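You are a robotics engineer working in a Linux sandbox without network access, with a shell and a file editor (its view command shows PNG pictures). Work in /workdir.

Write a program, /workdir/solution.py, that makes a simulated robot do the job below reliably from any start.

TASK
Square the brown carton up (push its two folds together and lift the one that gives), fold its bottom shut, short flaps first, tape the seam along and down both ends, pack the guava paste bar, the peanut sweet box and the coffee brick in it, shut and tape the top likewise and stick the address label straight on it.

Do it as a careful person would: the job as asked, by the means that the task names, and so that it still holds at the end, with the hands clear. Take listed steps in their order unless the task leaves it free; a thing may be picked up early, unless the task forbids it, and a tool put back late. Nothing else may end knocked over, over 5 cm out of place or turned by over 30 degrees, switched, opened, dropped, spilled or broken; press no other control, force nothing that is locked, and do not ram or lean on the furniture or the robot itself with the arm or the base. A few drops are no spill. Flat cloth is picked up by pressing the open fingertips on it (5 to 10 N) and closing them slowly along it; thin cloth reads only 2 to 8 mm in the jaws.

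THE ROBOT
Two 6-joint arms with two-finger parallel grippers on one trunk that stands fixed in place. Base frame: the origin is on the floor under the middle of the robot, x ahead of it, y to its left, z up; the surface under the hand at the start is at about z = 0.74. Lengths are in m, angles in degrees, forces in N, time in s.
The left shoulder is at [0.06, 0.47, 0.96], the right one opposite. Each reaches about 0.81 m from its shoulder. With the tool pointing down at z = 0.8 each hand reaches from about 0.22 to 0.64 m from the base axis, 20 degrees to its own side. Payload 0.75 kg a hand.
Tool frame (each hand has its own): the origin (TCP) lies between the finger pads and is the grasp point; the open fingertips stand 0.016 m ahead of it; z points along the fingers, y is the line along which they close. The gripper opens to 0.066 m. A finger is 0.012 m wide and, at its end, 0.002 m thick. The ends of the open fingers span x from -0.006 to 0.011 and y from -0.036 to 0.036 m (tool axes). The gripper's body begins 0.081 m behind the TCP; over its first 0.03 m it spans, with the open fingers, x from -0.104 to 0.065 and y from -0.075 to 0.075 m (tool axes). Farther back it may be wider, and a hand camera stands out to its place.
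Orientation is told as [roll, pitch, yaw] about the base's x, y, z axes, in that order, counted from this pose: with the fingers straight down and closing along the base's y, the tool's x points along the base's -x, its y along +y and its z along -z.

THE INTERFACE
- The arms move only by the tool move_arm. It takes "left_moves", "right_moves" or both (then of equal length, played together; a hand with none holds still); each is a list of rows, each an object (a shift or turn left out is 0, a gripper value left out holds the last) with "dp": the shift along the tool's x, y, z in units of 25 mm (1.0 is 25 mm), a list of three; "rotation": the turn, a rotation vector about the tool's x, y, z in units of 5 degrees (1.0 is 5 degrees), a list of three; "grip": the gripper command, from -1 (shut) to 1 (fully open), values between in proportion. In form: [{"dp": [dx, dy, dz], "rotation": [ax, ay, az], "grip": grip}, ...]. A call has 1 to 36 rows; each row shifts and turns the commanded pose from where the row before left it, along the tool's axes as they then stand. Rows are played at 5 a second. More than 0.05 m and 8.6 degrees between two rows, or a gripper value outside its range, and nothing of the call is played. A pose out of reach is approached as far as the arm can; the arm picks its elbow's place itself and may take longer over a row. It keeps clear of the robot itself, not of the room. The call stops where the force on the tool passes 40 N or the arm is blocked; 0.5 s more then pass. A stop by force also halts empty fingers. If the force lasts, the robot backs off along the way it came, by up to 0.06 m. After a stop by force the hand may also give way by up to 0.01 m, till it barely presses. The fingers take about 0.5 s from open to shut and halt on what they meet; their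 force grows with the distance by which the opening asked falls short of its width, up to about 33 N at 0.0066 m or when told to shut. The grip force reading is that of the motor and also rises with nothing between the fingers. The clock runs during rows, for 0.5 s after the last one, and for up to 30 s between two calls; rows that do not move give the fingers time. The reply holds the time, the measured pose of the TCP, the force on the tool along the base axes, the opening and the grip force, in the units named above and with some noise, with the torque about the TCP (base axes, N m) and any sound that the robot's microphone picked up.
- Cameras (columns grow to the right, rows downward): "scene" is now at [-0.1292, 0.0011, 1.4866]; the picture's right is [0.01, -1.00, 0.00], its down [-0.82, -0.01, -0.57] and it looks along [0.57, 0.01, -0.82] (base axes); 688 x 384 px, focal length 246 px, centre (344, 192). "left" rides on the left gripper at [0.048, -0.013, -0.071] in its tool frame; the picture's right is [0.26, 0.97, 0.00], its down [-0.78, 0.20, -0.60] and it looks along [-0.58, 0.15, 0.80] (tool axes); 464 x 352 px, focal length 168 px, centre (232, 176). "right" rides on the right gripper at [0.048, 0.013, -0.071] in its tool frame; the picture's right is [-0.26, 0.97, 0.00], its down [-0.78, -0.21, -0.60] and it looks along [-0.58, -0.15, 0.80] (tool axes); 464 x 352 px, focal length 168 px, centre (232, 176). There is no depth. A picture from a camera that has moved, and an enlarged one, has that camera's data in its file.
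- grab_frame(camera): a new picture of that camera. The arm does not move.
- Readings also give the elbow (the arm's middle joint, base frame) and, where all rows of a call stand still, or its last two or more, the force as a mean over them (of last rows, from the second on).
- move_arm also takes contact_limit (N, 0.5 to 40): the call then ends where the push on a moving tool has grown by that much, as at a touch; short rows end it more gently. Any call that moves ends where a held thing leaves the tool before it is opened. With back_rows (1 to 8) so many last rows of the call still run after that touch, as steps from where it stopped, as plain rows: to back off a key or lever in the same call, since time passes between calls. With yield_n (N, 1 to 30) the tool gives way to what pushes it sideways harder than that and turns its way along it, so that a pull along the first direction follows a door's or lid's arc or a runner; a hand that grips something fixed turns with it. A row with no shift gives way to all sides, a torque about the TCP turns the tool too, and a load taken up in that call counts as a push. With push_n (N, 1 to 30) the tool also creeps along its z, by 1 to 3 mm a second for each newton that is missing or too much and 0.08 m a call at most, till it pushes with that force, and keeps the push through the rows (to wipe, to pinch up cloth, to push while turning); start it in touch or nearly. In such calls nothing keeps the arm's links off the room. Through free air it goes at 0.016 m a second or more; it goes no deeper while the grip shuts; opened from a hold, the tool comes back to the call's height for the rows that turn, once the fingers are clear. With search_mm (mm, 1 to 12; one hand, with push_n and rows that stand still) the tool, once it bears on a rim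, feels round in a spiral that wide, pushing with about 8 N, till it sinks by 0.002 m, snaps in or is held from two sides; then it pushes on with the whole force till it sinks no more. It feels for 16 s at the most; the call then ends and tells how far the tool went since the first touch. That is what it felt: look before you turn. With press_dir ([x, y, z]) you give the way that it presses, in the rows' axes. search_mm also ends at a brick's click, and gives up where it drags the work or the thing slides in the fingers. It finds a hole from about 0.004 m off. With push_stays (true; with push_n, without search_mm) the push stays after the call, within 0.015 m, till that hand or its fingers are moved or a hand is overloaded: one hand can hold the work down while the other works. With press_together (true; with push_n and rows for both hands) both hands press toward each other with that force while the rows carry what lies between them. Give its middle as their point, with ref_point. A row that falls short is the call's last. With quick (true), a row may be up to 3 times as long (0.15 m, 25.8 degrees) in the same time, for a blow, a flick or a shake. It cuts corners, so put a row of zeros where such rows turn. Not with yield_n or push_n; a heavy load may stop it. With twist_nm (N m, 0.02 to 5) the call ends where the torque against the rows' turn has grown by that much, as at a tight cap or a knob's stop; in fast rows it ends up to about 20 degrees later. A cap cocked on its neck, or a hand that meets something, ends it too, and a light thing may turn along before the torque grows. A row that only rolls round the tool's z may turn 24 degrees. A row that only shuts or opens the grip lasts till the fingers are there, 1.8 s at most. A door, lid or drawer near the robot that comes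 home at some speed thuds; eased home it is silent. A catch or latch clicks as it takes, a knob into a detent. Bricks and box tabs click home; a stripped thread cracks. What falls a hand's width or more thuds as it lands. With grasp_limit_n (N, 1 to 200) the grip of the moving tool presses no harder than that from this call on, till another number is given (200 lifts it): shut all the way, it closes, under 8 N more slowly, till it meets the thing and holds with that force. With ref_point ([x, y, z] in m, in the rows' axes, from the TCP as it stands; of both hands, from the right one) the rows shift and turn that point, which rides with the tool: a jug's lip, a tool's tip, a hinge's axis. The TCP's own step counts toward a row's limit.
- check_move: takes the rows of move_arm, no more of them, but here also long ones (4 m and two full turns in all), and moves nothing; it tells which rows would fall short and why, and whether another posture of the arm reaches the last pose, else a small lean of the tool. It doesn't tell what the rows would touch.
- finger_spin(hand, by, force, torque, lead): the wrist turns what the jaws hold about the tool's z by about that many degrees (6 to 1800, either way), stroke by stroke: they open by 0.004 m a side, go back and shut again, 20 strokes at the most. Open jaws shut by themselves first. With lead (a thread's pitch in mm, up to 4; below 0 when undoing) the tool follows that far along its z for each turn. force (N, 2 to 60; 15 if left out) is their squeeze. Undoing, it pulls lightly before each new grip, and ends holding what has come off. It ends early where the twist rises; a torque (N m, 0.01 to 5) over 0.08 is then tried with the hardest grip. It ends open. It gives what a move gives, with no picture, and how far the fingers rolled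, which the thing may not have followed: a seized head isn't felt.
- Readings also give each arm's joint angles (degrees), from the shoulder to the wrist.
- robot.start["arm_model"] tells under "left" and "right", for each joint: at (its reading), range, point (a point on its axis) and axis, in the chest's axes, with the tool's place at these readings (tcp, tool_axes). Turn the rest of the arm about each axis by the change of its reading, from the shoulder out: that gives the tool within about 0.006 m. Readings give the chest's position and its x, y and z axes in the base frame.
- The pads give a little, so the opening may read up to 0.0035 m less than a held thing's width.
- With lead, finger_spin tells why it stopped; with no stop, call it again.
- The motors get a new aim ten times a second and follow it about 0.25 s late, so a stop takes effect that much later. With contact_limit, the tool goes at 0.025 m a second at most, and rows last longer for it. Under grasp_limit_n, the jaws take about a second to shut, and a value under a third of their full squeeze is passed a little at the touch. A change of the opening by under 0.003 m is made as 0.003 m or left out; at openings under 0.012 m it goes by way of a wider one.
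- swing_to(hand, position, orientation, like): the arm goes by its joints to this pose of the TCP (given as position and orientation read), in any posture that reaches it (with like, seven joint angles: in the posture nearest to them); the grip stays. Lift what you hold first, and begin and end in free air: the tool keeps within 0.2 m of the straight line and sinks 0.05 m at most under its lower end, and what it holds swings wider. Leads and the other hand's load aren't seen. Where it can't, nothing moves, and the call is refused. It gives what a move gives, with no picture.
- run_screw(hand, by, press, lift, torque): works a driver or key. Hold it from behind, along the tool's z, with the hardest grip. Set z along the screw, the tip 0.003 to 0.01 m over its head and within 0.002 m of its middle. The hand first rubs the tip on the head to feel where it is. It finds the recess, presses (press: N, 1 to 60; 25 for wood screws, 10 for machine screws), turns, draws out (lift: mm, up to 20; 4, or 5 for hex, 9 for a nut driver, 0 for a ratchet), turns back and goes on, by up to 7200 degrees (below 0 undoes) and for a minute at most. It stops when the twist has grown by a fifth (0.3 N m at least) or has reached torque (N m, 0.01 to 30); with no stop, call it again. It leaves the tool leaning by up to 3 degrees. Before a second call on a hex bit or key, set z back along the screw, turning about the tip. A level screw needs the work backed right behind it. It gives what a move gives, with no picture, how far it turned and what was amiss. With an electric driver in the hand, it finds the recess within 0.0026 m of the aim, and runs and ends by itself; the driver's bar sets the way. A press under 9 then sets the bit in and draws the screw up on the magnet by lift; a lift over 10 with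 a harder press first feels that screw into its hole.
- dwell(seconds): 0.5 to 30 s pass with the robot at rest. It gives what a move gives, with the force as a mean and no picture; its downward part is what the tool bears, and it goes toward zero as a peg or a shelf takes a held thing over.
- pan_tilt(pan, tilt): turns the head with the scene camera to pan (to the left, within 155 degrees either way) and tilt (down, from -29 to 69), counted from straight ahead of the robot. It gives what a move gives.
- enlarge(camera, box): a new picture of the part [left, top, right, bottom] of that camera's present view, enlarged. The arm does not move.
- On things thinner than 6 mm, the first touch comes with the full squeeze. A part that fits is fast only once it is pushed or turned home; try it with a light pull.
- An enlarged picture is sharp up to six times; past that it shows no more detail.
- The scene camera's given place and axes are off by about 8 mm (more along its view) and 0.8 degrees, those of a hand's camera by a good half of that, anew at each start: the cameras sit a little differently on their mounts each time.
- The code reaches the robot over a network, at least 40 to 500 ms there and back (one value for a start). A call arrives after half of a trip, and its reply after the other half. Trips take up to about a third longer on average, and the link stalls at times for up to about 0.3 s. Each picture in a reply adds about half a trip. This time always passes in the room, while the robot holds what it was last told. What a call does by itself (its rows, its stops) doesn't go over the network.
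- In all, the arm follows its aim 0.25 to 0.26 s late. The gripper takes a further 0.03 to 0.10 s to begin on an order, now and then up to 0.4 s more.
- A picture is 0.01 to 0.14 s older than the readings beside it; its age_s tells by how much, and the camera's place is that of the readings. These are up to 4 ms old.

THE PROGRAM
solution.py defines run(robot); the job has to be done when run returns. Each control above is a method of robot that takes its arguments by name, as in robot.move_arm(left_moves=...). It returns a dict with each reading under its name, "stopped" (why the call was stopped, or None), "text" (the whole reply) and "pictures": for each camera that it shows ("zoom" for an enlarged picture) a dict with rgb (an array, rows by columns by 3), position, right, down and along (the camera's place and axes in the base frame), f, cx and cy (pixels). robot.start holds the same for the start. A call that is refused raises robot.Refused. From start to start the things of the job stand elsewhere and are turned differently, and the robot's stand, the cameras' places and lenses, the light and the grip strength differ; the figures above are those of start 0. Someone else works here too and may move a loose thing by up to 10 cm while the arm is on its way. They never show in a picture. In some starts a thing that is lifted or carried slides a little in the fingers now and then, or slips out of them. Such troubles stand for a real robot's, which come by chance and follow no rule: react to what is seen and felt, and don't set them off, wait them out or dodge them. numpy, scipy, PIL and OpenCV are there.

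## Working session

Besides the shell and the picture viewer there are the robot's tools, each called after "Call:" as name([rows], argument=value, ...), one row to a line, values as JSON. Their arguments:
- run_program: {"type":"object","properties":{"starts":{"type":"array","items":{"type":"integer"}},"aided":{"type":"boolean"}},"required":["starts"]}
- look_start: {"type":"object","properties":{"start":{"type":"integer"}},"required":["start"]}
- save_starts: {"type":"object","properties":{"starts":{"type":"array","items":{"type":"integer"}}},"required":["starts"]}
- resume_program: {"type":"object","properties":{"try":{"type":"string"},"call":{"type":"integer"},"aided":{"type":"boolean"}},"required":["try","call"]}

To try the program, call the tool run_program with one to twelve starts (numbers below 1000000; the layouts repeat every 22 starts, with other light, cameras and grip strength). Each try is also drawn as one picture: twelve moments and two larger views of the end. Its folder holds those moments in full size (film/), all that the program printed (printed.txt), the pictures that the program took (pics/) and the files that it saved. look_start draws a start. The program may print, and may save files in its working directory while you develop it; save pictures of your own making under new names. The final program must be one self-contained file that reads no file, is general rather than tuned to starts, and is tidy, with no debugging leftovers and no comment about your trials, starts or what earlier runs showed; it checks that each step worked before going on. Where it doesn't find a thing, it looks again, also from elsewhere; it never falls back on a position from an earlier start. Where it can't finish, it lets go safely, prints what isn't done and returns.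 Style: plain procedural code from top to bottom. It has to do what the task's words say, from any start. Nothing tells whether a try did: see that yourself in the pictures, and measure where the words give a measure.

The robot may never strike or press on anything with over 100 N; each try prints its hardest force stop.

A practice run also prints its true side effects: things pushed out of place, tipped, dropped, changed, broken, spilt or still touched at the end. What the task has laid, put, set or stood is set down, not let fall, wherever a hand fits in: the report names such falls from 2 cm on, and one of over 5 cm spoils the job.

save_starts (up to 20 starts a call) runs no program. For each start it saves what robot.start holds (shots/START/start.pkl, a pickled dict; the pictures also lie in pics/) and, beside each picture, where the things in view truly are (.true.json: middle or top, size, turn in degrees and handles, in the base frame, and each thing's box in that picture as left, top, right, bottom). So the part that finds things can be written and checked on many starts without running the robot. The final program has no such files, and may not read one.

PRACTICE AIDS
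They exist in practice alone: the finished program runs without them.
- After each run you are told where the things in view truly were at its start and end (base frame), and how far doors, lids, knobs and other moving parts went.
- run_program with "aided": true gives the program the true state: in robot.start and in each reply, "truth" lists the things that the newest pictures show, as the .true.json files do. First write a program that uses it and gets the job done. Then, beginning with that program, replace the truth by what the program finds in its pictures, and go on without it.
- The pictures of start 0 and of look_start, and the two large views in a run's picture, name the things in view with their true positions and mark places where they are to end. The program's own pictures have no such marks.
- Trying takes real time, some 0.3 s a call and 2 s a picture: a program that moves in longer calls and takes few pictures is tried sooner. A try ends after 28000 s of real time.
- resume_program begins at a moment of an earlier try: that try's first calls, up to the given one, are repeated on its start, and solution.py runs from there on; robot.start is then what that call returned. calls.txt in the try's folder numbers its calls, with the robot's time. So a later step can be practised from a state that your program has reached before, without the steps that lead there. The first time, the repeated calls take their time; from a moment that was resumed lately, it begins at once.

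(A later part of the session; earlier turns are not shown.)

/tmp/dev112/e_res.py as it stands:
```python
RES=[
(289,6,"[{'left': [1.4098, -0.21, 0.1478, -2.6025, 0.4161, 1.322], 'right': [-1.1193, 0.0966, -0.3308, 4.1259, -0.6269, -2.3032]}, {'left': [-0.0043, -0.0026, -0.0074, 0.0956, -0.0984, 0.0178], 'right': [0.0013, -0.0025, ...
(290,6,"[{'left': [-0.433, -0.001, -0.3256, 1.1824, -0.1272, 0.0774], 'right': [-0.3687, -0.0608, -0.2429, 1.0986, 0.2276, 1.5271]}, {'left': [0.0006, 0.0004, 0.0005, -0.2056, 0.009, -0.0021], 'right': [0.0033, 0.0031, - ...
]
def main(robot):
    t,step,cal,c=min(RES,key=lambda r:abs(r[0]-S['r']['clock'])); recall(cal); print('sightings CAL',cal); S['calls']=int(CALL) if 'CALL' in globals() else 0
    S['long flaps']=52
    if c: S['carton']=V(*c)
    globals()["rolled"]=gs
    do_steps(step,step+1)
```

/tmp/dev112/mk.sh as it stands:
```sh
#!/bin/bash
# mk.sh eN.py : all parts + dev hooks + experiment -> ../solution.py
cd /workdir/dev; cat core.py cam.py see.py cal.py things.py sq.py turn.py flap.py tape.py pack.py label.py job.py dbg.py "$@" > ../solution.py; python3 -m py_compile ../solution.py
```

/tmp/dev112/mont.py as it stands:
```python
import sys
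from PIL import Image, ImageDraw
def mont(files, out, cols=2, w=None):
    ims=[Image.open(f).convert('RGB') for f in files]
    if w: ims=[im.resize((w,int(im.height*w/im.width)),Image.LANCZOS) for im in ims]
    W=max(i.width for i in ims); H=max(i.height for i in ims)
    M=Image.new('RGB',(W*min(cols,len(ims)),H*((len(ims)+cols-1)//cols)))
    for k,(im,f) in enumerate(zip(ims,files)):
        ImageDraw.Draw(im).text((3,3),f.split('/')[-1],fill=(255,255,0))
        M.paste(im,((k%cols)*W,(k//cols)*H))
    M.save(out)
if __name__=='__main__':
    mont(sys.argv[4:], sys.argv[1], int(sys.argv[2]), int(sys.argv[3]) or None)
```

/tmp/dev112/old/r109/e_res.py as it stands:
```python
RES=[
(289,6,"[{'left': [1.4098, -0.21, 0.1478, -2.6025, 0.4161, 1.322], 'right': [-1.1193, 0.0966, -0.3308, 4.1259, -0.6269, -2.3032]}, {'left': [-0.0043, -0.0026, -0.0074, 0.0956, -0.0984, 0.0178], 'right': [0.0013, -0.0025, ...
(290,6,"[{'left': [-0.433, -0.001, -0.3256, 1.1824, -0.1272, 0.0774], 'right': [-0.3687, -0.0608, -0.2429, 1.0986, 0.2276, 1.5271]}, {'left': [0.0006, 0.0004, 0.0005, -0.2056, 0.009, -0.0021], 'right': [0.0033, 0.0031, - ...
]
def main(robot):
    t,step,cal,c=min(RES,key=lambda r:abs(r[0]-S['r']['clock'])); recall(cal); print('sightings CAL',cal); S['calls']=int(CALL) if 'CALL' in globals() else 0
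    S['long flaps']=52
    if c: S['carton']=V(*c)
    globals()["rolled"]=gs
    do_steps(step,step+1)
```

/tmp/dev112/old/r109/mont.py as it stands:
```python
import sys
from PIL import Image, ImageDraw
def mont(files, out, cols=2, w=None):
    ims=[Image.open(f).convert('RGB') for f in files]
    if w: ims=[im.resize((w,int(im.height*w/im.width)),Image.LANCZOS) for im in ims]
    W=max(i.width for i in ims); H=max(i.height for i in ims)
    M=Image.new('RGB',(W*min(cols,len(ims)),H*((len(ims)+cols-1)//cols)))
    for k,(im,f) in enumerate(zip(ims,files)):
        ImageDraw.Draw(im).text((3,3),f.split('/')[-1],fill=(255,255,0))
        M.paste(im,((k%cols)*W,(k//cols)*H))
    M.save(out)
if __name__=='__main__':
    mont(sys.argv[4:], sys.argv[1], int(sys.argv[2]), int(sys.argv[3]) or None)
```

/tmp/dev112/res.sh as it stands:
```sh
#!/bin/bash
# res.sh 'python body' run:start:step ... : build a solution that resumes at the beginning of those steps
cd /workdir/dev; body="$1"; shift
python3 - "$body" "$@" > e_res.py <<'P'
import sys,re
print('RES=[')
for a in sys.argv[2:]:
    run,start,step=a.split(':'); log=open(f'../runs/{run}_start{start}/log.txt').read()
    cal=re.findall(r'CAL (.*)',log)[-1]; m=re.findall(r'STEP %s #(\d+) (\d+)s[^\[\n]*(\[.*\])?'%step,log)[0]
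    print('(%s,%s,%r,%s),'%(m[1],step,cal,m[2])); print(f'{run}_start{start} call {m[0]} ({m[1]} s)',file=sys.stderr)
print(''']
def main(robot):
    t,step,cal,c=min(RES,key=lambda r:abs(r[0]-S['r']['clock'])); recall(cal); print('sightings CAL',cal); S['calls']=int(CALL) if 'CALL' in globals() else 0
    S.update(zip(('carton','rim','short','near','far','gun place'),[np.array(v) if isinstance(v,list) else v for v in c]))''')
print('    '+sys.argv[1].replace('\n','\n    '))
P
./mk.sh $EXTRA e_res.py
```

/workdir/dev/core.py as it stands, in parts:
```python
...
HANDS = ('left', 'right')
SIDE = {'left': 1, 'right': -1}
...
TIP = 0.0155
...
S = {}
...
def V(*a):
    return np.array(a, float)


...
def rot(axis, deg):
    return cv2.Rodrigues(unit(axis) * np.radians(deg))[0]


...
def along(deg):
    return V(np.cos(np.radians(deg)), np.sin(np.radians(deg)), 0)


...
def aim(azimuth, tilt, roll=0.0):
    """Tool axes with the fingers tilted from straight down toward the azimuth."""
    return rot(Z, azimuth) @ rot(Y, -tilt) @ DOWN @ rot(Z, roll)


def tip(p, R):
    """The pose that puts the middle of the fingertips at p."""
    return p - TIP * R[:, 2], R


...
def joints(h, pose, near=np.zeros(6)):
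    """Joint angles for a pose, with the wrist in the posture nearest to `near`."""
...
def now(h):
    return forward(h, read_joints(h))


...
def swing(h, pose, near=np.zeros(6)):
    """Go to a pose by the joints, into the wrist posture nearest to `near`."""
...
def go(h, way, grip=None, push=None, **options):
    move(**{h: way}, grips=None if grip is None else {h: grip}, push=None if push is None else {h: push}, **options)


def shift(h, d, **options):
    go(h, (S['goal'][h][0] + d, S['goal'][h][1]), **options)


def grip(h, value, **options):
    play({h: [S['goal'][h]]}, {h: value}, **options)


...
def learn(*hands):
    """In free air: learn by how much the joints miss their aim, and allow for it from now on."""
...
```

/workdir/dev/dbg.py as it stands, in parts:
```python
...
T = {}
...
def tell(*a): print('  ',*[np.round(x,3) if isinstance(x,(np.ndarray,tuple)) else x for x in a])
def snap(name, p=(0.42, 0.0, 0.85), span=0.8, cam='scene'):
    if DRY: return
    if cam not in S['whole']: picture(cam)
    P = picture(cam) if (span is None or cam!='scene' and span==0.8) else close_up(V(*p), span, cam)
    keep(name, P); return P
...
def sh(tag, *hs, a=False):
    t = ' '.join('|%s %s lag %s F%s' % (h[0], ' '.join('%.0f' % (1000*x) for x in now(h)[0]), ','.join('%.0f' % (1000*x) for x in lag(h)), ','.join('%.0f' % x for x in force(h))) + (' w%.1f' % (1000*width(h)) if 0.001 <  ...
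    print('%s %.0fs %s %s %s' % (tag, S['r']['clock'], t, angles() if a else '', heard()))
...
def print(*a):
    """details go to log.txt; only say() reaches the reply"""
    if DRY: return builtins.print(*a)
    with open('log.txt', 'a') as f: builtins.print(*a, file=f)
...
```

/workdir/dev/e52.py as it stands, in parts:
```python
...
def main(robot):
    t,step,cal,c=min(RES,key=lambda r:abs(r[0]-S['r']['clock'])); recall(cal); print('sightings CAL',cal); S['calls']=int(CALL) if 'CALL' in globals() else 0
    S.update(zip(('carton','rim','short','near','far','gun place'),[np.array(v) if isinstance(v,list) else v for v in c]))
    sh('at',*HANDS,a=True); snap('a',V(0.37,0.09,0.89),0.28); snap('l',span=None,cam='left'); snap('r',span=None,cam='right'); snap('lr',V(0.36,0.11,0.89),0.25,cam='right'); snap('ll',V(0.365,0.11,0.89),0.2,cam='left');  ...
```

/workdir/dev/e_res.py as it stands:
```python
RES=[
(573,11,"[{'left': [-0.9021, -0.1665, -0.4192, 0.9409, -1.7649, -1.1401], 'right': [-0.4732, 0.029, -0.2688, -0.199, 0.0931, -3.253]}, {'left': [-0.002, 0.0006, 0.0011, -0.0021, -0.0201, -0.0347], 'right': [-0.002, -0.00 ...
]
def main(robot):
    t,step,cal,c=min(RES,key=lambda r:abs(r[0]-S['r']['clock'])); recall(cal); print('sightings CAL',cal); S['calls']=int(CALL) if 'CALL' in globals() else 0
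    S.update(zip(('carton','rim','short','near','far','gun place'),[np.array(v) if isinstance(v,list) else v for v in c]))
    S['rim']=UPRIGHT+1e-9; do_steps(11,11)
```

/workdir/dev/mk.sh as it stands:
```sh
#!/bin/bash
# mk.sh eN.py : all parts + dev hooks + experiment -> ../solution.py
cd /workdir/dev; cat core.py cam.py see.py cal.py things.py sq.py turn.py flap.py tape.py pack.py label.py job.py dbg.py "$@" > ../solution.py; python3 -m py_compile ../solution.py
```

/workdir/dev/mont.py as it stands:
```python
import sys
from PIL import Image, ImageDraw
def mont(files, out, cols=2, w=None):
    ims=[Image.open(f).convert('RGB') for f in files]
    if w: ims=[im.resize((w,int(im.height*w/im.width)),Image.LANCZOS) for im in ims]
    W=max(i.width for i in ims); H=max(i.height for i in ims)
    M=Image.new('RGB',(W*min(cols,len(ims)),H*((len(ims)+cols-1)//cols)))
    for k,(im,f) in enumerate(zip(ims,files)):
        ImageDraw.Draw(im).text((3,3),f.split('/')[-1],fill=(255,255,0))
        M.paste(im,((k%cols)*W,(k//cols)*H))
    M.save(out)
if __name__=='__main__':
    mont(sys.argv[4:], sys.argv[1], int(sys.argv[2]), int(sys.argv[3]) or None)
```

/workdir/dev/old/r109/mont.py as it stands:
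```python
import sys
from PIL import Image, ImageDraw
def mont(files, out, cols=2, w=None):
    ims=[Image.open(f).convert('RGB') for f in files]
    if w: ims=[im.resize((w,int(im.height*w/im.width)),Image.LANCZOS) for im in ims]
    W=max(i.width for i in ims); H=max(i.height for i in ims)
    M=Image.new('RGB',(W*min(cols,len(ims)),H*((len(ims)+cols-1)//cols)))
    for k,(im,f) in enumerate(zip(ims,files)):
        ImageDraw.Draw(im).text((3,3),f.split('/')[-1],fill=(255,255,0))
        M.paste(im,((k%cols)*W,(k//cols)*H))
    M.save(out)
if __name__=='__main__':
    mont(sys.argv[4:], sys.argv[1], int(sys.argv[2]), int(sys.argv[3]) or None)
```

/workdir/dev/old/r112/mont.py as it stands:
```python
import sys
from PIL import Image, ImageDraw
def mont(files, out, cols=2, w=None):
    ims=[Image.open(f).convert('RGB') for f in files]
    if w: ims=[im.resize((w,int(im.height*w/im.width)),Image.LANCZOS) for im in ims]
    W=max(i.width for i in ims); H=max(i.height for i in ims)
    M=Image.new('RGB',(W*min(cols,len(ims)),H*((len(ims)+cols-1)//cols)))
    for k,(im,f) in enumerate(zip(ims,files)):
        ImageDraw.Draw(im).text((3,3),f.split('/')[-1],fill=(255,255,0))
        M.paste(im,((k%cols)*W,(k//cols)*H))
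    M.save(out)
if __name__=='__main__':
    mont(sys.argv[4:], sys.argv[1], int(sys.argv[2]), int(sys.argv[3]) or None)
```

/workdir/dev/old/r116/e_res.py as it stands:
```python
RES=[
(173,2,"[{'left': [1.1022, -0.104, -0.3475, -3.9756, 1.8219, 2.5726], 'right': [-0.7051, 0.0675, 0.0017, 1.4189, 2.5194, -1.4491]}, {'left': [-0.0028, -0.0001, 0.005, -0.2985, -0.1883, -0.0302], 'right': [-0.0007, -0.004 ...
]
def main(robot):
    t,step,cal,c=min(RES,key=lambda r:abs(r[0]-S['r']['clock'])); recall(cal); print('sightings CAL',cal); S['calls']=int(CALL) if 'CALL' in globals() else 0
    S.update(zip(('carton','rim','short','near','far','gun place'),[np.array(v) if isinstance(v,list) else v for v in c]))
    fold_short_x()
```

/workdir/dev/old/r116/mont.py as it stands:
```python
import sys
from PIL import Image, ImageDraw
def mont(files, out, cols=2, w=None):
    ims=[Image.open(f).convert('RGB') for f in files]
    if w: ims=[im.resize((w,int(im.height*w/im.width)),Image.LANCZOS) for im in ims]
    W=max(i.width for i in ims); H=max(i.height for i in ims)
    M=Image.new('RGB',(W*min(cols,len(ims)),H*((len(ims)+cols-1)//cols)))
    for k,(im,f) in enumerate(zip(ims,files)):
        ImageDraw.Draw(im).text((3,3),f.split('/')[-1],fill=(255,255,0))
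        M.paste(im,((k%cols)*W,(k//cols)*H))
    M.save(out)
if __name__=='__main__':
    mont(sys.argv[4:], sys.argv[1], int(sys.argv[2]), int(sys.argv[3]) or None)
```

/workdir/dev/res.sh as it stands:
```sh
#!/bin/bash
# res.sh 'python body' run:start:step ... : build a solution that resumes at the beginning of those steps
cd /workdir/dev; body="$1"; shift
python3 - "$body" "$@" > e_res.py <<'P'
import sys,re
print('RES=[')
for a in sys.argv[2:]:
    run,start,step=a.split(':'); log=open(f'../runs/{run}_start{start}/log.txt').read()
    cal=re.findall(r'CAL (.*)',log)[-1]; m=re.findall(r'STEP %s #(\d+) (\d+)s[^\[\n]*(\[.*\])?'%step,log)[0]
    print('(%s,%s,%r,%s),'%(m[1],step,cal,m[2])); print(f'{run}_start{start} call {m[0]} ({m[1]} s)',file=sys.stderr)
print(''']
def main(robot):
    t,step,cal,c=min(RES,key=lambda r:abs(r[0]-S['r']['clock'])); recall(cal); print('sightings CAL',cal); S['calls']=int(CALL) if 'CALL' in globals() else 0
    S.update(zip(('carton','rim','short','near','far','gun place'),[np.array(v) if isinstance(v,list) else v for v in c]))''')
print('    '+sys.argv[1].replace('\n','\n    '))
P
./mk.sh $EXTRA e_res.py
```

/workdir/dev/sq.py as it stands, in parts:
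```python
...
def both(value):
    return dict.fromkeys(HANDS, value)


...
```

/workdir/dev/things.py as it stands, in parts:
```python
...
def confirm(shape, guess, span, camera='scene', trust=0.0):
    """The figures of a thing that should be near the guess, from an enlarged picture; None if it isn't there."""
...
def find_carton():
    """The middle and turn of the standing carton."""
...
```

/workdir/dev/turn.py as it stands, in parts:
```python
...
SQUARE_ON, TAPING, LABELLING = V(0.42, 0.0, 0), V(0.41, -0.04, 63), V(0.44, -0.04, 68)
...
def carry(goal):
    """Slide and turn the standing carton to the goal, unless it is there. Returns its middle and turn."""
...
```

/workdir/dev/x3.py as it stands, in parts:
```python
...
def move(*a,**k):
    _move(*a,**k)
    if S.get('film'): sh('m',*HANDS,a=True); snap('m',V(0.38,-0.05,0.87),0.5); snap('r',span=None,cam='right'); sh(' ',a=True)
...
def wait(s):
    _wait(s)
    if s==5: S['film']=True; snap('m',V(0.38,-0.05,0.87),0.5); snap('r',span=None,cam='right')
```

Call:
resume_program(try="128_start50", call=722, aided=true)

```text
start 50: the program ran to its end; ended at 1040 s after 8 calls; force stops 0; side effects: yd carton left top is still touched; yd carton back top is still touched; picture: runs/129_start50/film.png
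truly, at the start (base frame, m): brown carton middle [0.461, 0.108, 0.742], turned -82.0 degrees; guava paste bar middle [0.322, 0.361, 0.759], turned 90.0 degrees; brown carton inside top [0.417, 0.102, 0.828], turned -82.0 degrees; peanut sweet box middle [0.41, 0.406, 0.759], turned 96.0 degrees; coffee brick middle [0.54, 0.374, 0.761], turned 62.0 degrees; address label middle [0.533, -0.461, 0.815], turned -83.0 degrees; brown carton back bottom flap middle [0.392, -0.073, 0.752], turned to 0.0 degrees (shut 90.0, open 0.0); brown carton back wall middle [0.485, -0.06, 0.752], turned to 178.0 degrees (shut 90.0, open 0.0); brown carton front bottom flap middle [0.368, 0.095, 0.742], turned to 0.0 degrees (shut 90.0, open 0.0); brown carton left bottom flap middle [0.367, 0.13, 0.749], turned to 0.0 degrees (shut 90.0, open 0.0); brown carton left wall middle [0.456, 0.143, 0.749], turned to 2.0 degrees (shut 90.0, open 0.0); brown carton back top flap middle [0.578, -0.047, 0.752], turned to 0.0 degrees (shut 90.0, open 0.0); red tape gun middle [0.485, -0.266, 0.769], turned -11.0 degrees; brown carton left top flap middle [0.545, 0.156, 0.749], turned to 0.0 degrees (shut 90.0, open 0.0); brown carton front top flap middle [0.554, 0.122, 0.742], turned to 0.0 degrees (shut 90.0, open 0.0)
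truly, at the end (base frame, m): brown carton middle [0.524, 0.029, 0.792], turned -90.0 degrees; coffee brick middle [0.444, 0.028, 0.769], turned 1.0 degrees; address label middle [0.533, -0.461, 0.815], turned -83.0 degrees; brown carton back top flap middle [0.372, 0.029, 0.891], turned to 23.4 degrees (shut 90.0, open 0.0); brown carton left top flap middle [0.44, 0.108, 0.847], turned to 84.9 degrees (shut 90.0, open 0.0); brown carton right top flap middle [0.44, -0.05, 0.848], turned to 83.7 degrees (shut 90.0, open 0.0); brown carton right wall middle [0.437, -0.093, 0.797], turned to 90.0 degrees (shut 90.0, open 0.0); brown carton back wall middle [0.35, 0.029, 0.802], turned to 90.0 degrees (shut 90.0, open 0.0); brown carton left wall middle [0.437, 0.151, 0.797], turned to 90.0 degrees (shut 90.0, open 0.0); brown carton front top flap middle [0.528, 0.029, 0.886], turned to 1.3 degrees (shut 90.0, open 0.0); red tape gun middle [0.494, -0.272, 0.769], turned -13.0 degrees; label feeder middle [0.559, -0.458, 0.777], turned -83.0 degrees; leaflet middle [0.777, -0.048, 0.873], turned -94.0 degrees
truly, parts that move: brown carton back bottom flap turns from 90 (shut) to 0 (open) degrees: 0 at the start, 0 to 0 on the way, 0 at the end; brown carton back wall turns from 90 (shut) to 0 (open) degrees: 178 at the start, 89.1 to 178 on the way, 90 at the end; brown carton front bottom flap turns from 90 (shut) to 0 (open) degrees: 0 at the start, 0 to 0 on the way, 0 at the end; brown carton left bottom flap turns from 90 (shut) to 0 (open) degrees: 0 at the start, 0 to 89.8 on the way, 89.7 at the end; brown carton left wall turns from 90 (shut) to 0 (open) degrees: 2 at the start, 2 to 90.9 on the way, 90 at the end; brown carton back top flap turns from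 90 (shut) to 0 (open) degrees: 0 at the start, -0.3 to 53.2 on the way, 23.4 at the end; brown carton left top flap turns from 90 (shut) to 0 (open) degrees: 0 at the start, 0 to 109.3 on the way, 84.9 at the end; brown carton front top flap turns from 90 (shut) to 0 (open) degrees: 0 at the start, -1.2 to 11.3 on the way, 1.3 at the end
```

```bash
cd /workdir/dev; ls ../runs/129_start50/; cat ../runs/129_start50/log.txt | cut -c1-400 | head -30; python3 mont.py /tmp/m.png 2 800 ../runs/129_start50/s0*.png
```

```text
calls.txt
film
film.png
log.txt
pics
printed.txt
s01_a.json
s01_a.png
s02_l.json
s02_l.png
s03_r.json
s03_r.png
s04_lr.json
s04_lr.png
s05_ll.json
s05_ll.png
solution.py
sightings CAL [{'left': [-0.9021, -0.1665, -0.4192, 0.9409, -1.7649, -1.1401], 'right': [-0.4732, 0.029, -0.2688, -0.199, 0.0931, -3.253]}, {'left': [-0.002, 0.0006, 0.0011, -0.0021, -0.0201, -0.0347], 'right': [-0.002, -0.0005, -0.0012, 0.2794, 0.2243, 0.1037], 'scene': [0.0074, 0.0046, -0.0083, -0.0296, 0.3678, 0.1637]}]
at 1038s |l 354 118 877 lag 0,0,0 F7,-7,-10 w33.0 |r 381 -123 884 lag 0,0,0 F6,4,-4 w33.5 btf=23 ltf=85 rtf=84 br[524, 29, 792] -90.0 
clock: 1038.4
left_position: [0.352, 0.1222, 0.8782]
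left_orientation: [-37.3, -38.7, -59.3]
left_force: [7.4, -6.9, -10.0]
left_moment: [-0.1, -0.09, 0.16]
left_gripper_width: 0.033
left_grip_force: 1.4
left_joint angles: [30.2, 24.9, 0.0, 108.2, 65.0, 58.3, -85.2]
left_elbow: [0.2159, 0.379, 1.207]
right_position: [0.3777, -0.1205, 0.8835]
right_orientation: [36.5, -38.0, 69.0]
right_force: [6.4, 4.4, -4.3]
right_moment: [0.01, -0.13, -0.21]
right_gripper_width: 0.0335
right_grip_force: 0.1
right_joint angles: [28.6, 31.0, 0.0, 95.0, 56.2, 68.6, -82.4]
right_elbow: [0.2412, -0.3709, 1.186]
left joints allow a turn about the tool's z of: [90.0, -260.0]
right joints allow a turn about the tool's z of: [250.0, -90.0]
chest position: [0.0002, 0.0, 0.9599]
chest axes: [[1.0, 0.0, -0.0001], [0.0, 1.0, 0.0], [0.0001, 0.0, 1.0]]
head pan, tilt: [0.0, 44.9]
stops so far: 3
```

View /tmp/m.png

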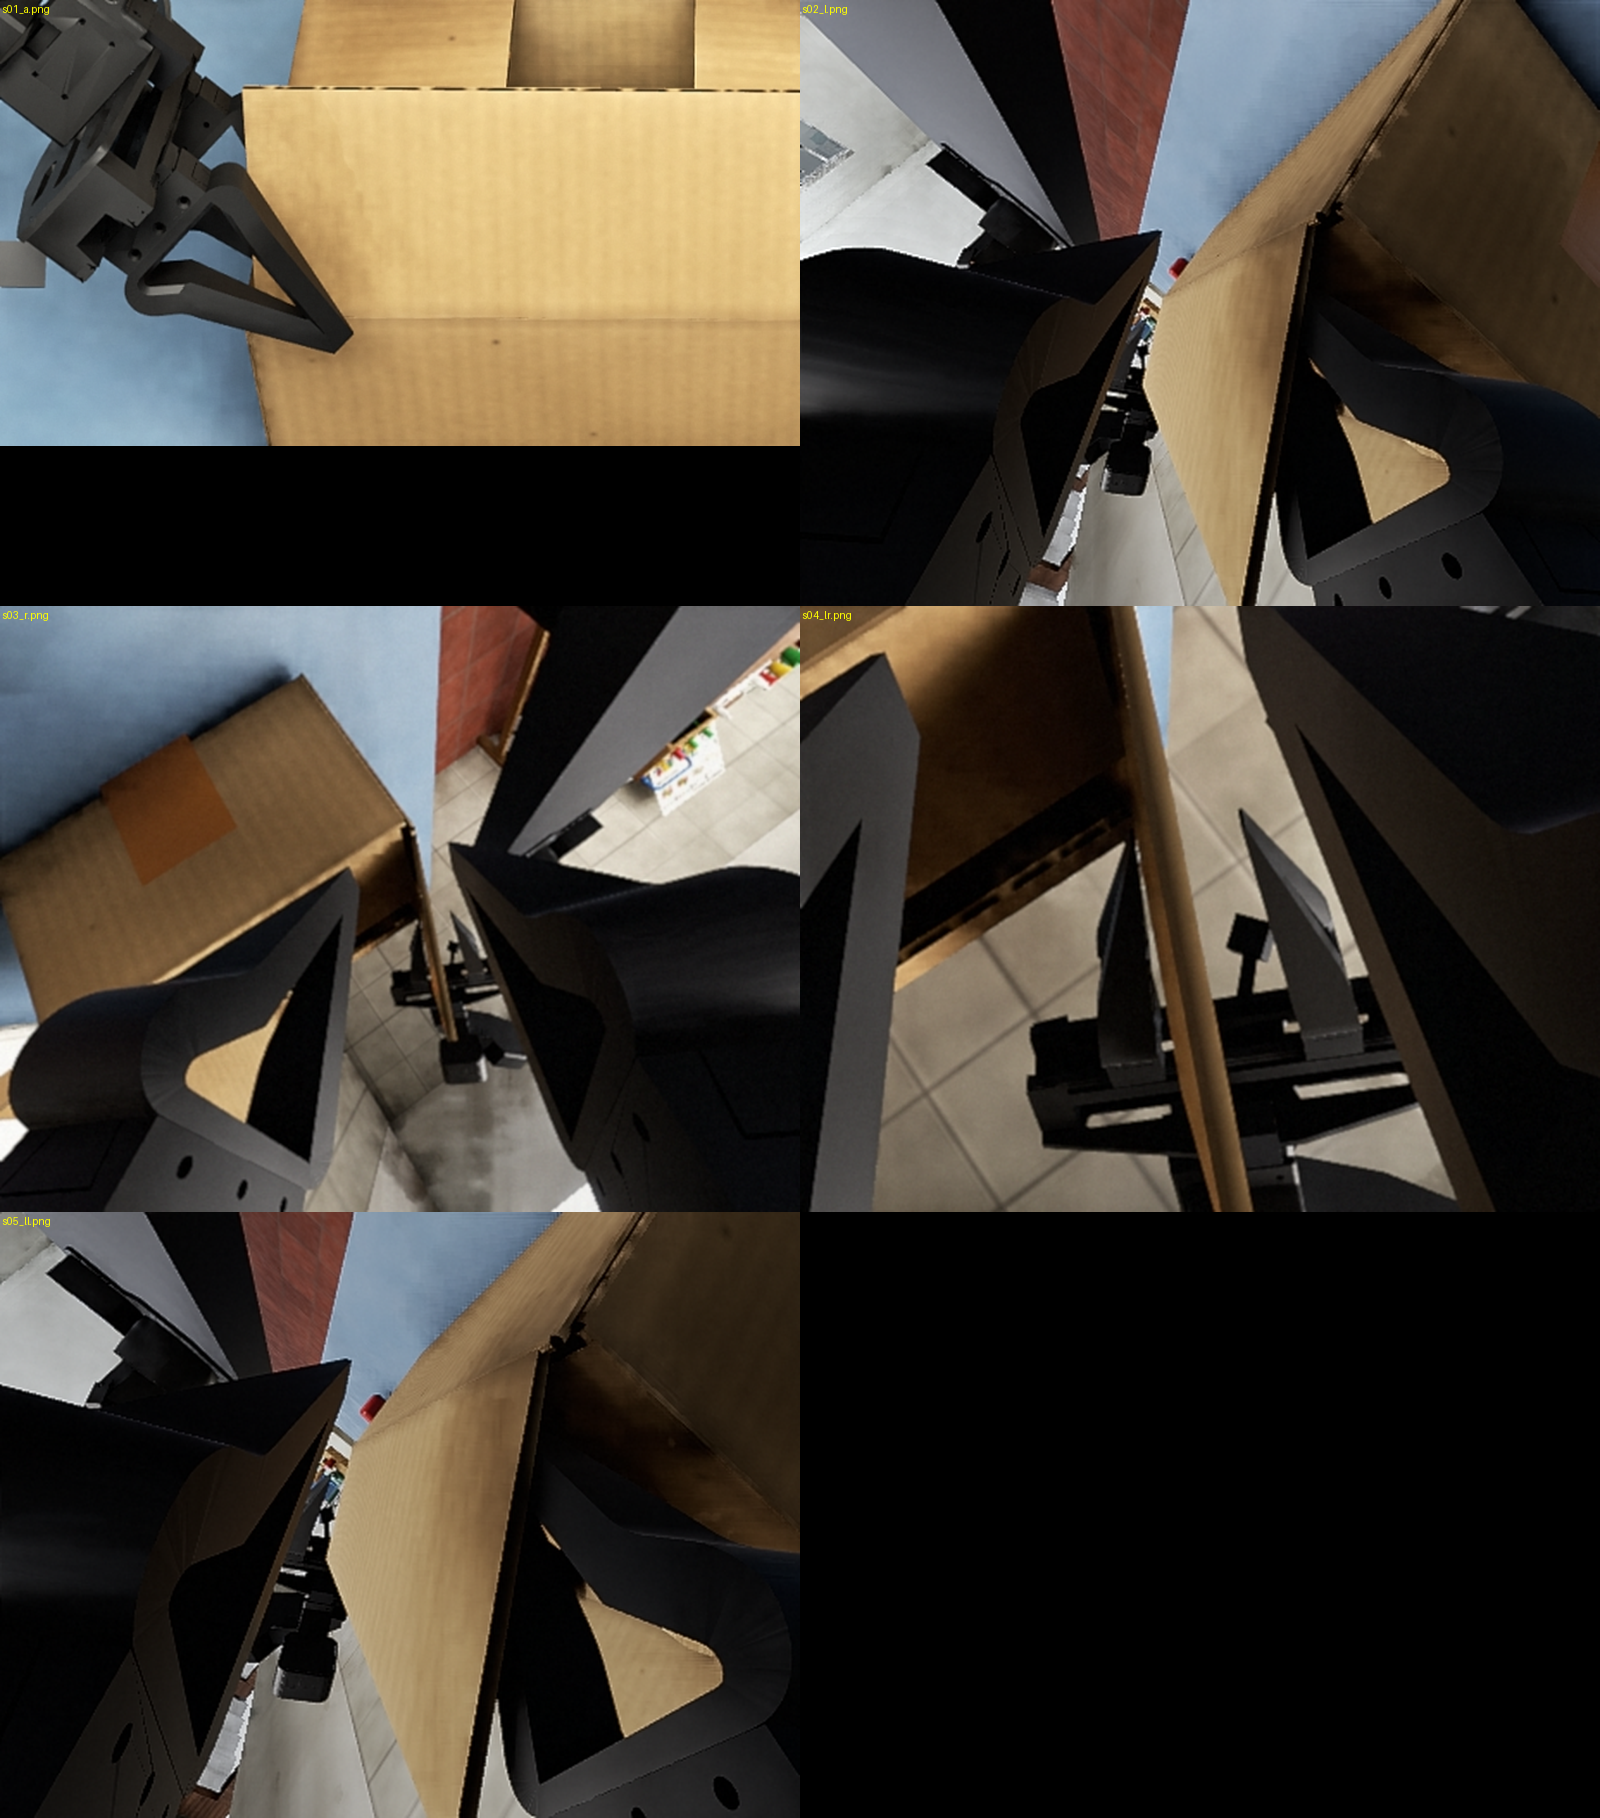

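```bash
cd /workdir/runs; for d in 11[6-9]_* 12[0-8]_*; do grep -h -E "^(pinch|leant|eased|up|out|started) " $d/log.txt | sed "s/^/$d /" | sed -E 's/ (br|in)\[/ [/; s/ [0-9]+s / /' | cut -c1-190; done | grep -E "pinch" | awk '{ $2=""; print }' | tail -42; echo; grep -h -B3 -A6 -E "^pinch " 125_start45/log.txt | cut -c1-200 | head -14; grep -h -A6 -E "^pinch " 127_start50/log.txt | cut -c1-200 | head -14
```

```text
116_start10  |l 340 94 852 lag -1,1,-0 F-4,5,4 w2.7 |r 338 -90 854 lag -0,-3,-2 F-3,-3,6 w2.6 ltf=94 rtf=92 [422, 4, 748] -90.0
116_start11  |l 340 95 854 lag -1,2,-2 F-2,0,6 w2.7 |r 338 -87 854 lag 0,-3,-2 F-3,-2,7 w2.7 ltf=95 [425, 0, 748] -91.0
116_start17  |l 342 101 853 lag -1,1,-1 F-2,2,6 w2.6 |r 335 -86 853 lag 1,-1,-0 F-3,-4,4 w2.6 ltf=96 rtf=95 [421, -3, 748] -93.0
116_start6  |l 341 93 854 lag -1,2,-2 F1,2,7 w2.8 |r 342 -90 855 lag -1,-3,-2 F-4,-3,7 w2.4 ltf=98 rtf=94 [423, 5, 748] -89.0
117_start10  |l 341 96 854 lag -1,1,-2 F-1,2,9 w2.7 |r 336 -89 855 lag -1,-1,-2 F-1,-1,7 w2.9 [421, 0, 748] -91.0
117_start13  |l 342 94 853 lag -0,2,-1 F0,-0,7 w2.6 |r 339 -91 853 lag -1,-1,-1 F-1,-2,3 w2.6 ltf=95 rtf=94 [418, 3, 748] -91.0
117_start16  |l 341 90 855 lag -1,3,-2 F0,0,6 w2.7 |r 344 -94 855 lag 1,-1,-2 F-0,-0,5 w2.7 ltf=93 rtf=92 [432, 7, 748] -88.0
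117_start19  |l 354 101 853 lag 1,2,-0 F-3,3,6 w2.7 |r 341 -83 852 lag 0,-2,0 F-3,-3,6 w2.7 ltf=95 rtf=97 [439, 3, 748] -94.0
117_start20  |l 344 99 855 lag 1,2,-3 F-2,1,5 w2.7 |r 338 -86 855 lag -1,-1,-2 F-1,-4,7 w2.8 ltf=96 rtf=96 [424, 1, 748] -92.0
117_start21  |l 335 94 852 lag -1,1,0 F-1,2,5 w2.7 |r 336 -93 853 lag -1,-1,-1 F-2,-1,4 w2.7 ltf=95 rtf=92 [419, 4, 748] -89.0
122_start12  |l 339 92 853 lag -1,1,-1 F-1,1,6 w2.7 |r 336 -94 851 lag 1,-1,1 F-2,-4,7 w2.7 ltf=94 rtf=98 [419, 0, 748] -91.0
122_start3  |l 345 96 854 lag -1,1,-1 F2,0,7 w2.7 |r 338 -91 854 lag -0,-0,-2 F-1,0,6 w2.7 ltf=93 rtf=91 [426, -1, 748] -92.0
122_start41  |l 347 99 855 lag -0,1,-2 F3,-0,7 w2.7 |r 340 -86 854 lag -0,-2,-1 F-1,-2,7 w2.7 ltf=92 rtf=93 [435, -1, 748] -92.0
122_start42  |l 343 95 853 lag -1,1,-1 F-1,1,8 w2.7 |r 338 -89 852 lag -0,-3,0 F-2,-1,5 w2.7 ltf=92 rtf=97 [424, 0, 748] -92.0
122_start43  |l 341 99 854 lag -1,2,-2 F2,-0,6 w2.7 |r 329 -85 853 lag -1,-2,-1 F-2,-3,4 w2.7 ltf=91 [419, 1, 748] -93.0
122_start5  |l 341 97 855 lag -1,0,-3 F-1,0,6 w2.6 |r 337 -90 853 lag -0,-1,-0 F0,-1,6 w2.6 rtf=92 [424, 0, 748] -91.0
122_start8  |l 347 99 853 lag -1,2,-0 F-1,1,6 w2.7 |r 341 -85 853 lag -0,-1,-0 F-1,-3,8 w2.7 ltf=98 rtf=94 [429, 5, 748] -91.0
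125_start41  |l 344 95 853 lag -0,2,-1 F-3,2,6 w2.7 |r 339 -90 853 lag -1,-1,-1 F-2,-1,4 w2.7 ltf=95 rtf=94 [433, -1, 748] -92.0
125_start43  |l 347 104 853 lag -1,-1,-0 F-0,0,6 w2.7 |r 337 -83 852 lag -0,-1,1 F-2,-4,6 w2.7 ltf=93 rtf=94 [425, 7, 748] -93.0
125_start44  |l 340 95 854 lag -1,1,-2 F0,2,8 w2.9 |r 338 -91 854 lag -1,-1,-1 F-1,-0,5 w2.6 ltf=92 rtf=88 [421, 4, 748] -90.0
125_start45  |l 336 94 854 lag -1,0,-2 F-0,-0,6 w2.6 |r 335 -94 854 lag -1,0,-1 F-2,-2,7 w2.6 ltf=91 [422, -3, 748] -90.0
125_start46  |l 353 108 852 lag -1,0,1 F-2,2,8 w2.7 |r 340 -79 853 lag -0,0,-0 F-6,-7,8 w2.7 ltf=95 [435, 8, 748] -94.0
125_start47  |l 341 93 854 lag -1,1,-1 F-1,2,6 w2.9 |r 338 -92 854 lag -0,-2,-1 F-2,-2,7 w2.9 ltf=92 rtf=92 [424, -1, 748] -91.0
125_start48  |l 347 95 854 lag -0,3,-2 F-2,0,7 w2.7 |r 341 -89 852 lag -0,-1,0 F-0,-1,6 w2.7 ltf=94 rtf=96 [434, -3, 748] -91.0
125_start49  |l 354 105 854 lag -0,1,-1 F-2,1,6 w2.6 |r 339 -80 854 lag 0,-2,-1 F-0,-2,7 w2.6 ltf=93 [431, 4, 748] -95.0
125_start50  |l 346 99 853 lag 0,1,-0 F-1,2,7 w2.7 |r 339 -84 854 lag -1,-3,-2 F-3,-1,6 w2.7 ltf=99 rtf=94 [425, 3, 748] -92.0
125_start52  |l 344 99 854 lag -1,-0,-1 F-0,0,5 w2.9 |r 339 -87 852 lag -0,-2,0 F-5,-4,7 w2.5 ltf=97 rtf=94 [427, 1, 748] -91.0
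125_start53  |l 351 101 852 lag -0,-0,0 F2,-0,6 w2.8 |r 341 -84 853 lag 0,-3,-0 F-1,-2,5 w2.5 ltf=95 rtf=94 [435, 5, 748] -93.0
127_start50  |l 349 100 853 lag 0,2,-0 F-2,2,7 w2.5 |r 340 -86 853 lag -1,-0,-0 F-2,-4,8 w2.5 ltf=98 rtf=97 [512, -1, 792] -92.0
128_start50  |l 343 90 853 lag -2,-2,-1 F-2,2,8 w4.7 |r 361 -101 852 lag -1,1,0 F-4,-3,8 w5.0 btf=8 ltf=100 rtf=103 [517, 15, 792] -84.0

STEP 11 #494 690s folding the top long flaps [[0.4212613007846356, 0.0005420100302758165, 0.41844414265789776], 0.1025, 80, 0, 0, [0.5011189738144356, -0.3231830241545113, 1.977146807819981]]
   seen brown5 scene [421   1   0] moved [0 0 0] vis 0.94 col 0.98 spilt 0.00
   seen stays brown5 scene [421   1   0] moved [0 0 0] vis 0.94 col 0.98 spilt 0.00
pinch 701s |l 336 94 854 lag -1,0,-2 F-0,-0,6 w2.6 |r 335 -94 854 lag -1,0,-1 F-2,-2,7 w2.6 ltf=91 in[422, -3, 748] -90.0 
leant 706s |l 352 96 856 lag -8,-1,-7 F-3,2,10 w2.6 |r 351 -93 855 lag -7,-1,-7 F-3,-1,12 w2.6 btf=52 ltf=99 rtf=109 in[421, -2, 749] -91.0 
started 718s  btf=14 ltf=78 rtf=83 in[410, -102, 774] -84.0 
   seen brown5 scene [ 366 -213  108] moved [ -55 -213  108] vis 0.93 col 0.95 spilt 0.46
   seen brown5 scene [ 343 -203   -1   -1] moved [-22  15  -1  -1] vis 0.94 col 0.97 spilt 0.03
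   seen brown5 scene [ 343 -203   -1   -4] moved [ 0  0  0 -3] vis 0.94 col 0.97 spilt 0.03
   seen stays brown5 scene [ 343 -204   -1] moved [0 0 0] vis 0.94 col 0.97 spilt 0.03
pinch 586s |l 349 100 853 lag 0,2,-0 F-2,2,7 w2.5 |r 340 -86 853 lag -1,-0,-0 F-2,-4,8 w2.5 ltf=98 rtf=97 br[512, -1, 792] -92.0 
leant 590s |l 365 99 857 lag -7,2,-9 F0,-1,14 w2.5 |r 356 -86 857 lag -8,-0,-9 F-7,-6,17 w2.5 btf=52 ltf=109 rtf=109 br[513, -1, 792] -92.0 
m 598s |l 355 100 861 lag 0,1,-6 F4,-1,1 w2.5 |r 346 -85 861 lag -1,-1,-6 F5,1,-0 w2.5 btf=28 ltf=86 rtf=84 br[510, 0, 792] -92.0 
  598s  btf=28 ltf=86 rtf=84 br[510, 0, 792] -92.0 
m 600s |l 353 100 862 lag 4,4,-2 F3,-5,-4 w26.5 |r 343 -87 864 lag 4,-3,-5 F2,4,-2 w26.5 btf=27 ltf=94 br[518, -1, 792] -93.0 
  600s  btf=27 ltf=94 br[518, -1, 792] -93.0 
m 602s |l 367 128 878 lag 1,0,1 F4,-3,-5 w26.5 |r 355 -114 880 lag 1,-0,-1 F8,6,-5 w26.5 btf=27 ltf=86 rtf=83 br[520, 4, 792] -94.0 
```

```bash
cd /workdir/dev
cat > x4.py <<'E'
def cycle(up, inset=0.083, top=58, dx=0.0, first=0):
    def hands(lean, inset=inset, up=0.0):
        turn = rot(along(yaw + 90), lean)
        return {h: tip(m - (0.0867 - dx) * along(yaw) + SIDE[h] * inset * along(yaw + 90) + S['rim'] * Z + up * turn @ Z,
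                       turn @ aim(yaw - SIDE[h] * 90, 45)) for h in HANDS}
    print('CYCLE up %.0f inset %.0f top %d dx %.0f first %d' % (1000 * up, 1000 * inset, top, 1000 * dx, first))
    m, yaw = find_carton()
    if not S.get('there'):
        for h, pose in hands(first, 0.21, 0.12).items():
            swing(h, pose, V(0, 0, 0, -60 * SIDE[h], 0, 0))
    S['there'] = True
    move(**hands(first, 0.15, 0.06), grips=both(0.6))
    move(**hands(first, inset + 0.009, up + 0.026), speed=0.06)
    learn(*HANDS)
    move(**hands(first, inset + 0.002, up + 0.017), grips=both(-0.65), speed=0.03, hold=2)
    move(**hands(first, inset, up), speed=0.03, push=both(-4 * Z))
    move(**hands(first, inset, up), grips=both(-1), hold=3); sh('pinch',*HANDS,a=True)
    move(**hands(20, inset, up), turn=20); sh('l20',*HANDS,a=True)
    move(**hands(40, inset, up), turn=20)
    move(**hands(top, inset, up), turn=20, push=both(0 * Z)); sh('leant',*HANDS,a=True)
    wait(3)
    last = S['near'] = 26
    move(**hands(last, inset, max(up, 0) + 0.003), turn=25)
    move(**S['goal'], grips=both(-0.6), hold=3, push=both(0 * Z)); sh('eased',*HANDS,a=True)
    move(**hands(last, 0.088, 0.024), speed=0.025); sh('up',*HANDS,a=True)
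    move(**hands(last, 0.11, 0.04), grips=both(0), speed=0.03); sh('out',*HANDS,a=True)
    x = confirm(standing, S['carton'], 0.8, trust=400)
    if x is None or np.linalg.norm((x - S['carton'])[:2]) > 0.009:
        snap('hook'); raise SystemExit('hooked')
    move(**hands(last, 0.088, 0.022), speed=0.05)
    move(**S['goal'], grips=both(-1), hold=3)
    for back_to in (-22, -30, -38):
        move(**hands(back_to, 0.088, 0.022), turn=30); wait(2)
        move(**hands(0, 0.088, 0.022), turn=30)
        move(**S['goal'], grips=both(0), hold=3); sh('restored',a=True)
        if T['back top flap']['now'] < 4: break
        move(**S['goal'], grips=both(-1), hold=3)
    S['near'] = 0
    move(**hands(0, 0.15, 0.06), grips=both(0.6))
    move(**hands(0, 0.21, 0.12))
E
EXTRA=x4.py ./res.sh 'carry(SQUARE_ON)
for up,inset,dx in ((.005,.08,0),(.008,.08,0),(.003,.08,.002),(.011,.08,0),(.005,.076,-.002),(-.001,.083,0),(-.005,.083,0),(-.005,.083,.003),(-.005,.083,-.003),(-.008,.083,0)): cycle(up,inset,58,dx)' 125:50:11
```

```text
125_start50 call 396 (573 s)
```

Call:
resume_program(try="125_start50", call=396, aided=true)

```text
start 50: the program ran to its end; ended at 602 s after 22 calls; force stops 0; side effects: yd carton back top is still touched; yd carton right top is still touched; picture: runs/130_start50/film.png
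truly, at the start (base frame, m): brown carton middle [0.461, 0.108, 0.742], turned -82.0 degrees; guava paste bar middle [0.322, 0.361, 0.759], turned 90.0 degrees; brown carton inside top [0.417, 0.102, 0.828], turned -82.0 degrees; peanut sweet box middle [0.41, 0.406, 0.759], turned 96.0 degrees; coffee brick middle [0.54, 0.374, 0.761], turned 62.0 degrees; address label middle [0.533, -0.461, 0.815], turned -83.0 degrees; brown carton back bottom flap middle [0.392, -0.073, 0.752], turned to 0.0 degrees (shut 90.0, open 0.0); brown carton back wall middle [0.485, -0.06, 0.752], turned to 178.0 degrees (shut 90.0, open 0.0); brown carton front bottom flap middle [0.368, 0.095, 0.742], turned to 0.0 degrees (shut 90.0, open 0.0); brown carton left bottom flap middle [0.367, 0.13, 0.749], turned to 0.0 degrees (shut 90.0, open 0.0); brown carton left wall middle [0.456, 0.143, 0.749], turned to 2.0 degrees (shut 90.0, open 0.0); brown carton back top flap middle [0.578, -0.047, 0.752], turned to 0.0 degrees (shut 90.0, open 0.0); red tape gun middle [0.485, -0.266, 0.769], turned -11.0 degrees; brown carton left top flap middle [0.545, 0.156, 0.749], turned to 0.0 degrees (shut 90.0, open 0.0); brown carton front top flap middle [0.554, 0.122, 0.742], turned to 0.0 degrees (shut 90.0, open 0.0)
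truly, at the end (base frame, m): brown carton middle [0.522, -0.013, 0.792], turned -86.0 degrees; coffee brick middle [0.442, -0.017, 0.77], turned 3.0 degrees; address label middle [0.533, -0.461, 0.815], turned -83.0 degrees; brown carton back top flap middle [0.371, -0.019, 0.894], turned to 21.3 degrees (shut 90.0, open 0.0); brown carton right top flap middle [0.445, -0.095, 0.851], turned to 82.0 degrees (shut 90.0, open 0.0); brown carton left top flap middle [0.433, 0.062, 0.848], turned to 85.6 degrees (shut 90.0, open 0.0); brown carton left wall middle [0.428, 0.105, 0.798], turned to 90.9 degrees (shut 90.0, open 0.0); brown carton back wall middle [0.349, -0.021, 0.804], turned to 89.1 degrees (shut 90.0, open 0.0); brown carton right wall middle [0.443, -0.138, 0.798], turned to 90.9 degrees (shut 90.0, open 0.0); brown carton back bottom flap middle [0.389, -0.018, 0.75], turned to 90.0 degrees (shut 90.0, open 0.0); brown carton front top flap middle [0.529, -0.012, 0.886], turned to -1.2 degrees (shut 90.0, open 0.0); red tape gun middle [0.494, -0.272, 0.769], turned -13.0 degrees; label feeder middle [0.559, -0.458, 0.777], turned -83.0 degrees; leaflet middle [0.777, -0.048, 0.873], turned -94.0 degrees
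truly, parts that move: brown carton back bottom flap turns from 90 (shut) to 0 (open) degrees: 0 at the start, 0 to 90 on the way, 90 at the end; brown carton back wall turns from 90 (shut) to 0 (open) degrees: 178 at the start, 89.1 to 178 on the way, 89.1 at the end; brown carton front bottom flap turns from 90 (shut) to 0 (open) degrees: 0 at the start, 0 to 90.1 on the way, 90 at the end; brown carton left bottom flap turns from 90 (shut) to 0 (open) degrees: 0 at the start, 0 to 89.8 on the way, 89.7 at the end; brown carton left wall turns from 90 (shut) to 0 (open) degrees: 2 at the start, 2 to 90.9 on the way, 90.9 at the end; brown carton back top flap turns from 90 (shut) to 0 (open) degrees: 0 at the start, -0.3 to 53.2 on the way, 21.3 at the end; brown carton left top flap turns from 90 (shut) to 0 (open) degrees: 0 at the start, 0 to 109.5 on the way, 85.6 at the end; brown carton front top flap turns from 90 (shut) to 0 (open) degrees: 0 at the start, -1.2 to 0 on the way, -1.2 at the end
ABORT step None SystemExit('hooked')
```

```bash
cd /workdir/dev; cut -c1-220 ../runs/130_start50/log.txt | tail -12; echo; grep -A14 -E "^pinch " ../runs/127_start50/log.txt | cut -c1-200 | grep -v "^  "; ls ../runs/127_start50/*.png ../runs/130_start50/*.png
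```

```text
sightings CAL [{'left': [-0.9021, -0.1665, -0.4192, 0.9409, -1.7649, -1.1401], 'right': [-0.4732, 0.029, -0.2688, -0.199, 0.0931, -3.253]}, {'left': [-0.002, 0.0006, 0.0011, -0.0021, -0.0201, -0.0347], 'right': [-0.002, 
   seen brown5 scene [430   3  -3] moved [2 0 0] vis 0.96 col 0.99 spilt 0.08
CYCLE up 5 inset 80 top 58 dx 0 first 0
   seen brown5 scene [430   3  -3] moved [0 0 0] vis 0.96 col 0.99 spilt 0.08
pinch 586s |l 348 97 858 lag 0,1,0 F1,0,6 w2.7 |r 340 -83 858 lag -2,-0,0 F-4,-4,7 w2.7 rtf=86 br[513, 0, 792] -92.0 
l20 587s |l 353 97 858 lag 1,1,-0 F-5,1,4 w3.7 |r 345 -83 858 lag -1,-0,-1 F-6,-4,5 w3.7 btf=17 ltf=91 br[513, 0, 792] -92.0 
leant 591s |l 366 96 859 lag -4,2,-8 F-4,1,14 w2.5 |r 358 -84 858 lag -6,0,-7 F-6,-5,14 w2.5 btf=53 ltf=110 rtf=106 br[514, 0, 792] -92.0 
eased 599s |l 355 96 862 lag 1,2,-3 F1,-0,2 w13.2 |r 346 -82 862 lag 1,-1,-3 F2,2,1 w13.2 btf=26 ltf=88 rtf=87 br[516, -1, 792] -93.0 
up 600s |l 365 105 875 lag -1,1,-1 F0,-1,-6 w13.5 |r 352 -92 868 lag 2,0,6 F1,1,-11 w13.8 btf=25 ltf=86 rtf=83 br[518, -3, 792] -91.0 
out 602s |l 372 127 887 lag 1,0,1 F7,-5,-4 w32.5 |r 358 -115 881 lag 2,1,8 F10,7,-10 w33.3 btf=21 ltf=86 rtf=82 br[522, -13, 792] -87.0 
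   seen stays brown5 scene [446 -17   2] moved [ 16 -20   5] vis 0.98 col 0.99 spilt 0.16
ABORT step None SystemExit('hooked') 

pinch 586s |l 349 100 853 lag 0,2,-0 F-2,2,7 w2.5 |r 340 -86 853 lag -1,-0,-0 F-2,-4,8 w2.5 ltf=98 rtf=97 br[512, -1, 792] -92.0 
leant 590s |l 365 99 857 lag -7,2,-9 F0,-1,14 w2.5 |r 356 -86 857 lag -8,-0,-9 F-7,-6,17 w2.5 btf=52 ltf=109 rtf=109 br[513, -1, 792] -92.0 
m 598s |l 355 100 861 lag 0,1,-6 F4,-1,1 w2.5 |r 346 -85 861 lag -1,-1,-6 F5,1,-0 w2.5 btf=28 ltf=86 rtf=84 br[510, 0, 792] -92.0 
m 600s |l 353 100 862 lag 4,4,-2 F3,-5,-4 w26.5 |r 343 -87 864 lag 4,-3,-5 F2,4,-2 w26.5 btf=27 ltf=94 br[518, -1, 792] -93.0 
m 602s |l 367 128 878 lag 1,0,1 F4,-3,-5 w26.5 |r 355 -114 880 lag 1,-0,-1 F8,6,-5 w26.5 btf=27 ltf=86 rtf=83 br[520, 4, 792] -94.0 
m 604s |l 395 206 919 lag -2,0,0 F1,-1,-5 w26.5 |r 372 -195 920 lag -0,-0,-1 F8,3,-4 w26.5 btf=27 ltf=86 rtf=83 br[520, 4, 792] -94.0 
started 604s  btf=27 ltf=86 rtf=83 br[520, 4, 792] -94.0 
m 605s |l 414 248 955 lag 1,-0,1 F1,-1,-4 w26.5 |r 372 -195 920 lag -0,0,-1 F7,3,-4 w26.5 btf=27 ltf=86 rtf=83 br[520, 4, 792] -94.0 
m 607s |l 385 272 1036 lag -1,-0,4 F1,-1,-4 w26.5 |r 372 -195 920 lag 0,0,-1 F7,2,-4 w26.5 btf=27 ltf=86 rtf=83 br[520, 4, 792] -94.0 
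../runs/127_start50/film.png
../runs/127_start50/s01_m.png
../runs/127_start50/s02_r.png
../runs/127_start50/s03_m.png
../runs/127_start50/s04_r.png
../runs/127_start50/s05_m.png
../runs/127_start50/s06_r.png
../runs/127_start50/s07_m.png
../runs/127_start50/s08_r.png
../runs/127_start50/s09_m.png
../runs/127_start50/s10_r.png
../runs/127_start50/s11_m.png
../runs/127_start50/s12_r.png
../runs/127_start50/s13_m.png
../runs/127_start50/s14_r.png
../runs/127_start50/s15_m.png
../runs/127_start50/s16_r.png
../runs/127_start50/s17_m.png
../runs/127_start50/s18_r.png
../runs/130_start50/film.png
../runs/130_start50/s01_hook.png
```

```bash
cd /workdir/dev; tail -3 ../runs/130_start50/calls.txt; python3 - <<'P'
s=open('e_res.py').read()
s=s[:s.index("    carry(SQUARE_ON)")]+"""    sh('at',*HANDS,a=True)
    p,R=now('right'); f=p+TIP*R[:,2]; f=f+0.0165*R[:,1]*np.sign(R[0,1]); tell('tip',f)
    snap('l',f,0.07,cam='left'); snap('r',f,0.07,cam='right')
    shift('left',V(0.03,0.08,0.05)); shift('left',V(0.02,0,0.08)); grip('left',1)
    for az,tilt,z in ((-136,28,0.91),(-165,35,0.91)):
        R=aim(az,tilt); c=f-0.15*along(az); p=V(c[0],c[1],z+0.04)+0.071*R[:,2]-0.048*R[:,0]; tell(p,joints('left',(p,R)))
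        swing('left',(p+0.08*Z,R)); go('left',(p,R),speed=0.06); sh('look',*HANDS,a=True)
        snap('w',span=None,cam='left'); snap('z',f,0.12,cam='left'); shift('left',0.08*Z)
"""
open('e53.py','w').write(s)
P
./mk.sh e53.py
```

```text
416 601.8 s move_arm
417 601.9 s enlarge
418 602.1 s enlarge
```

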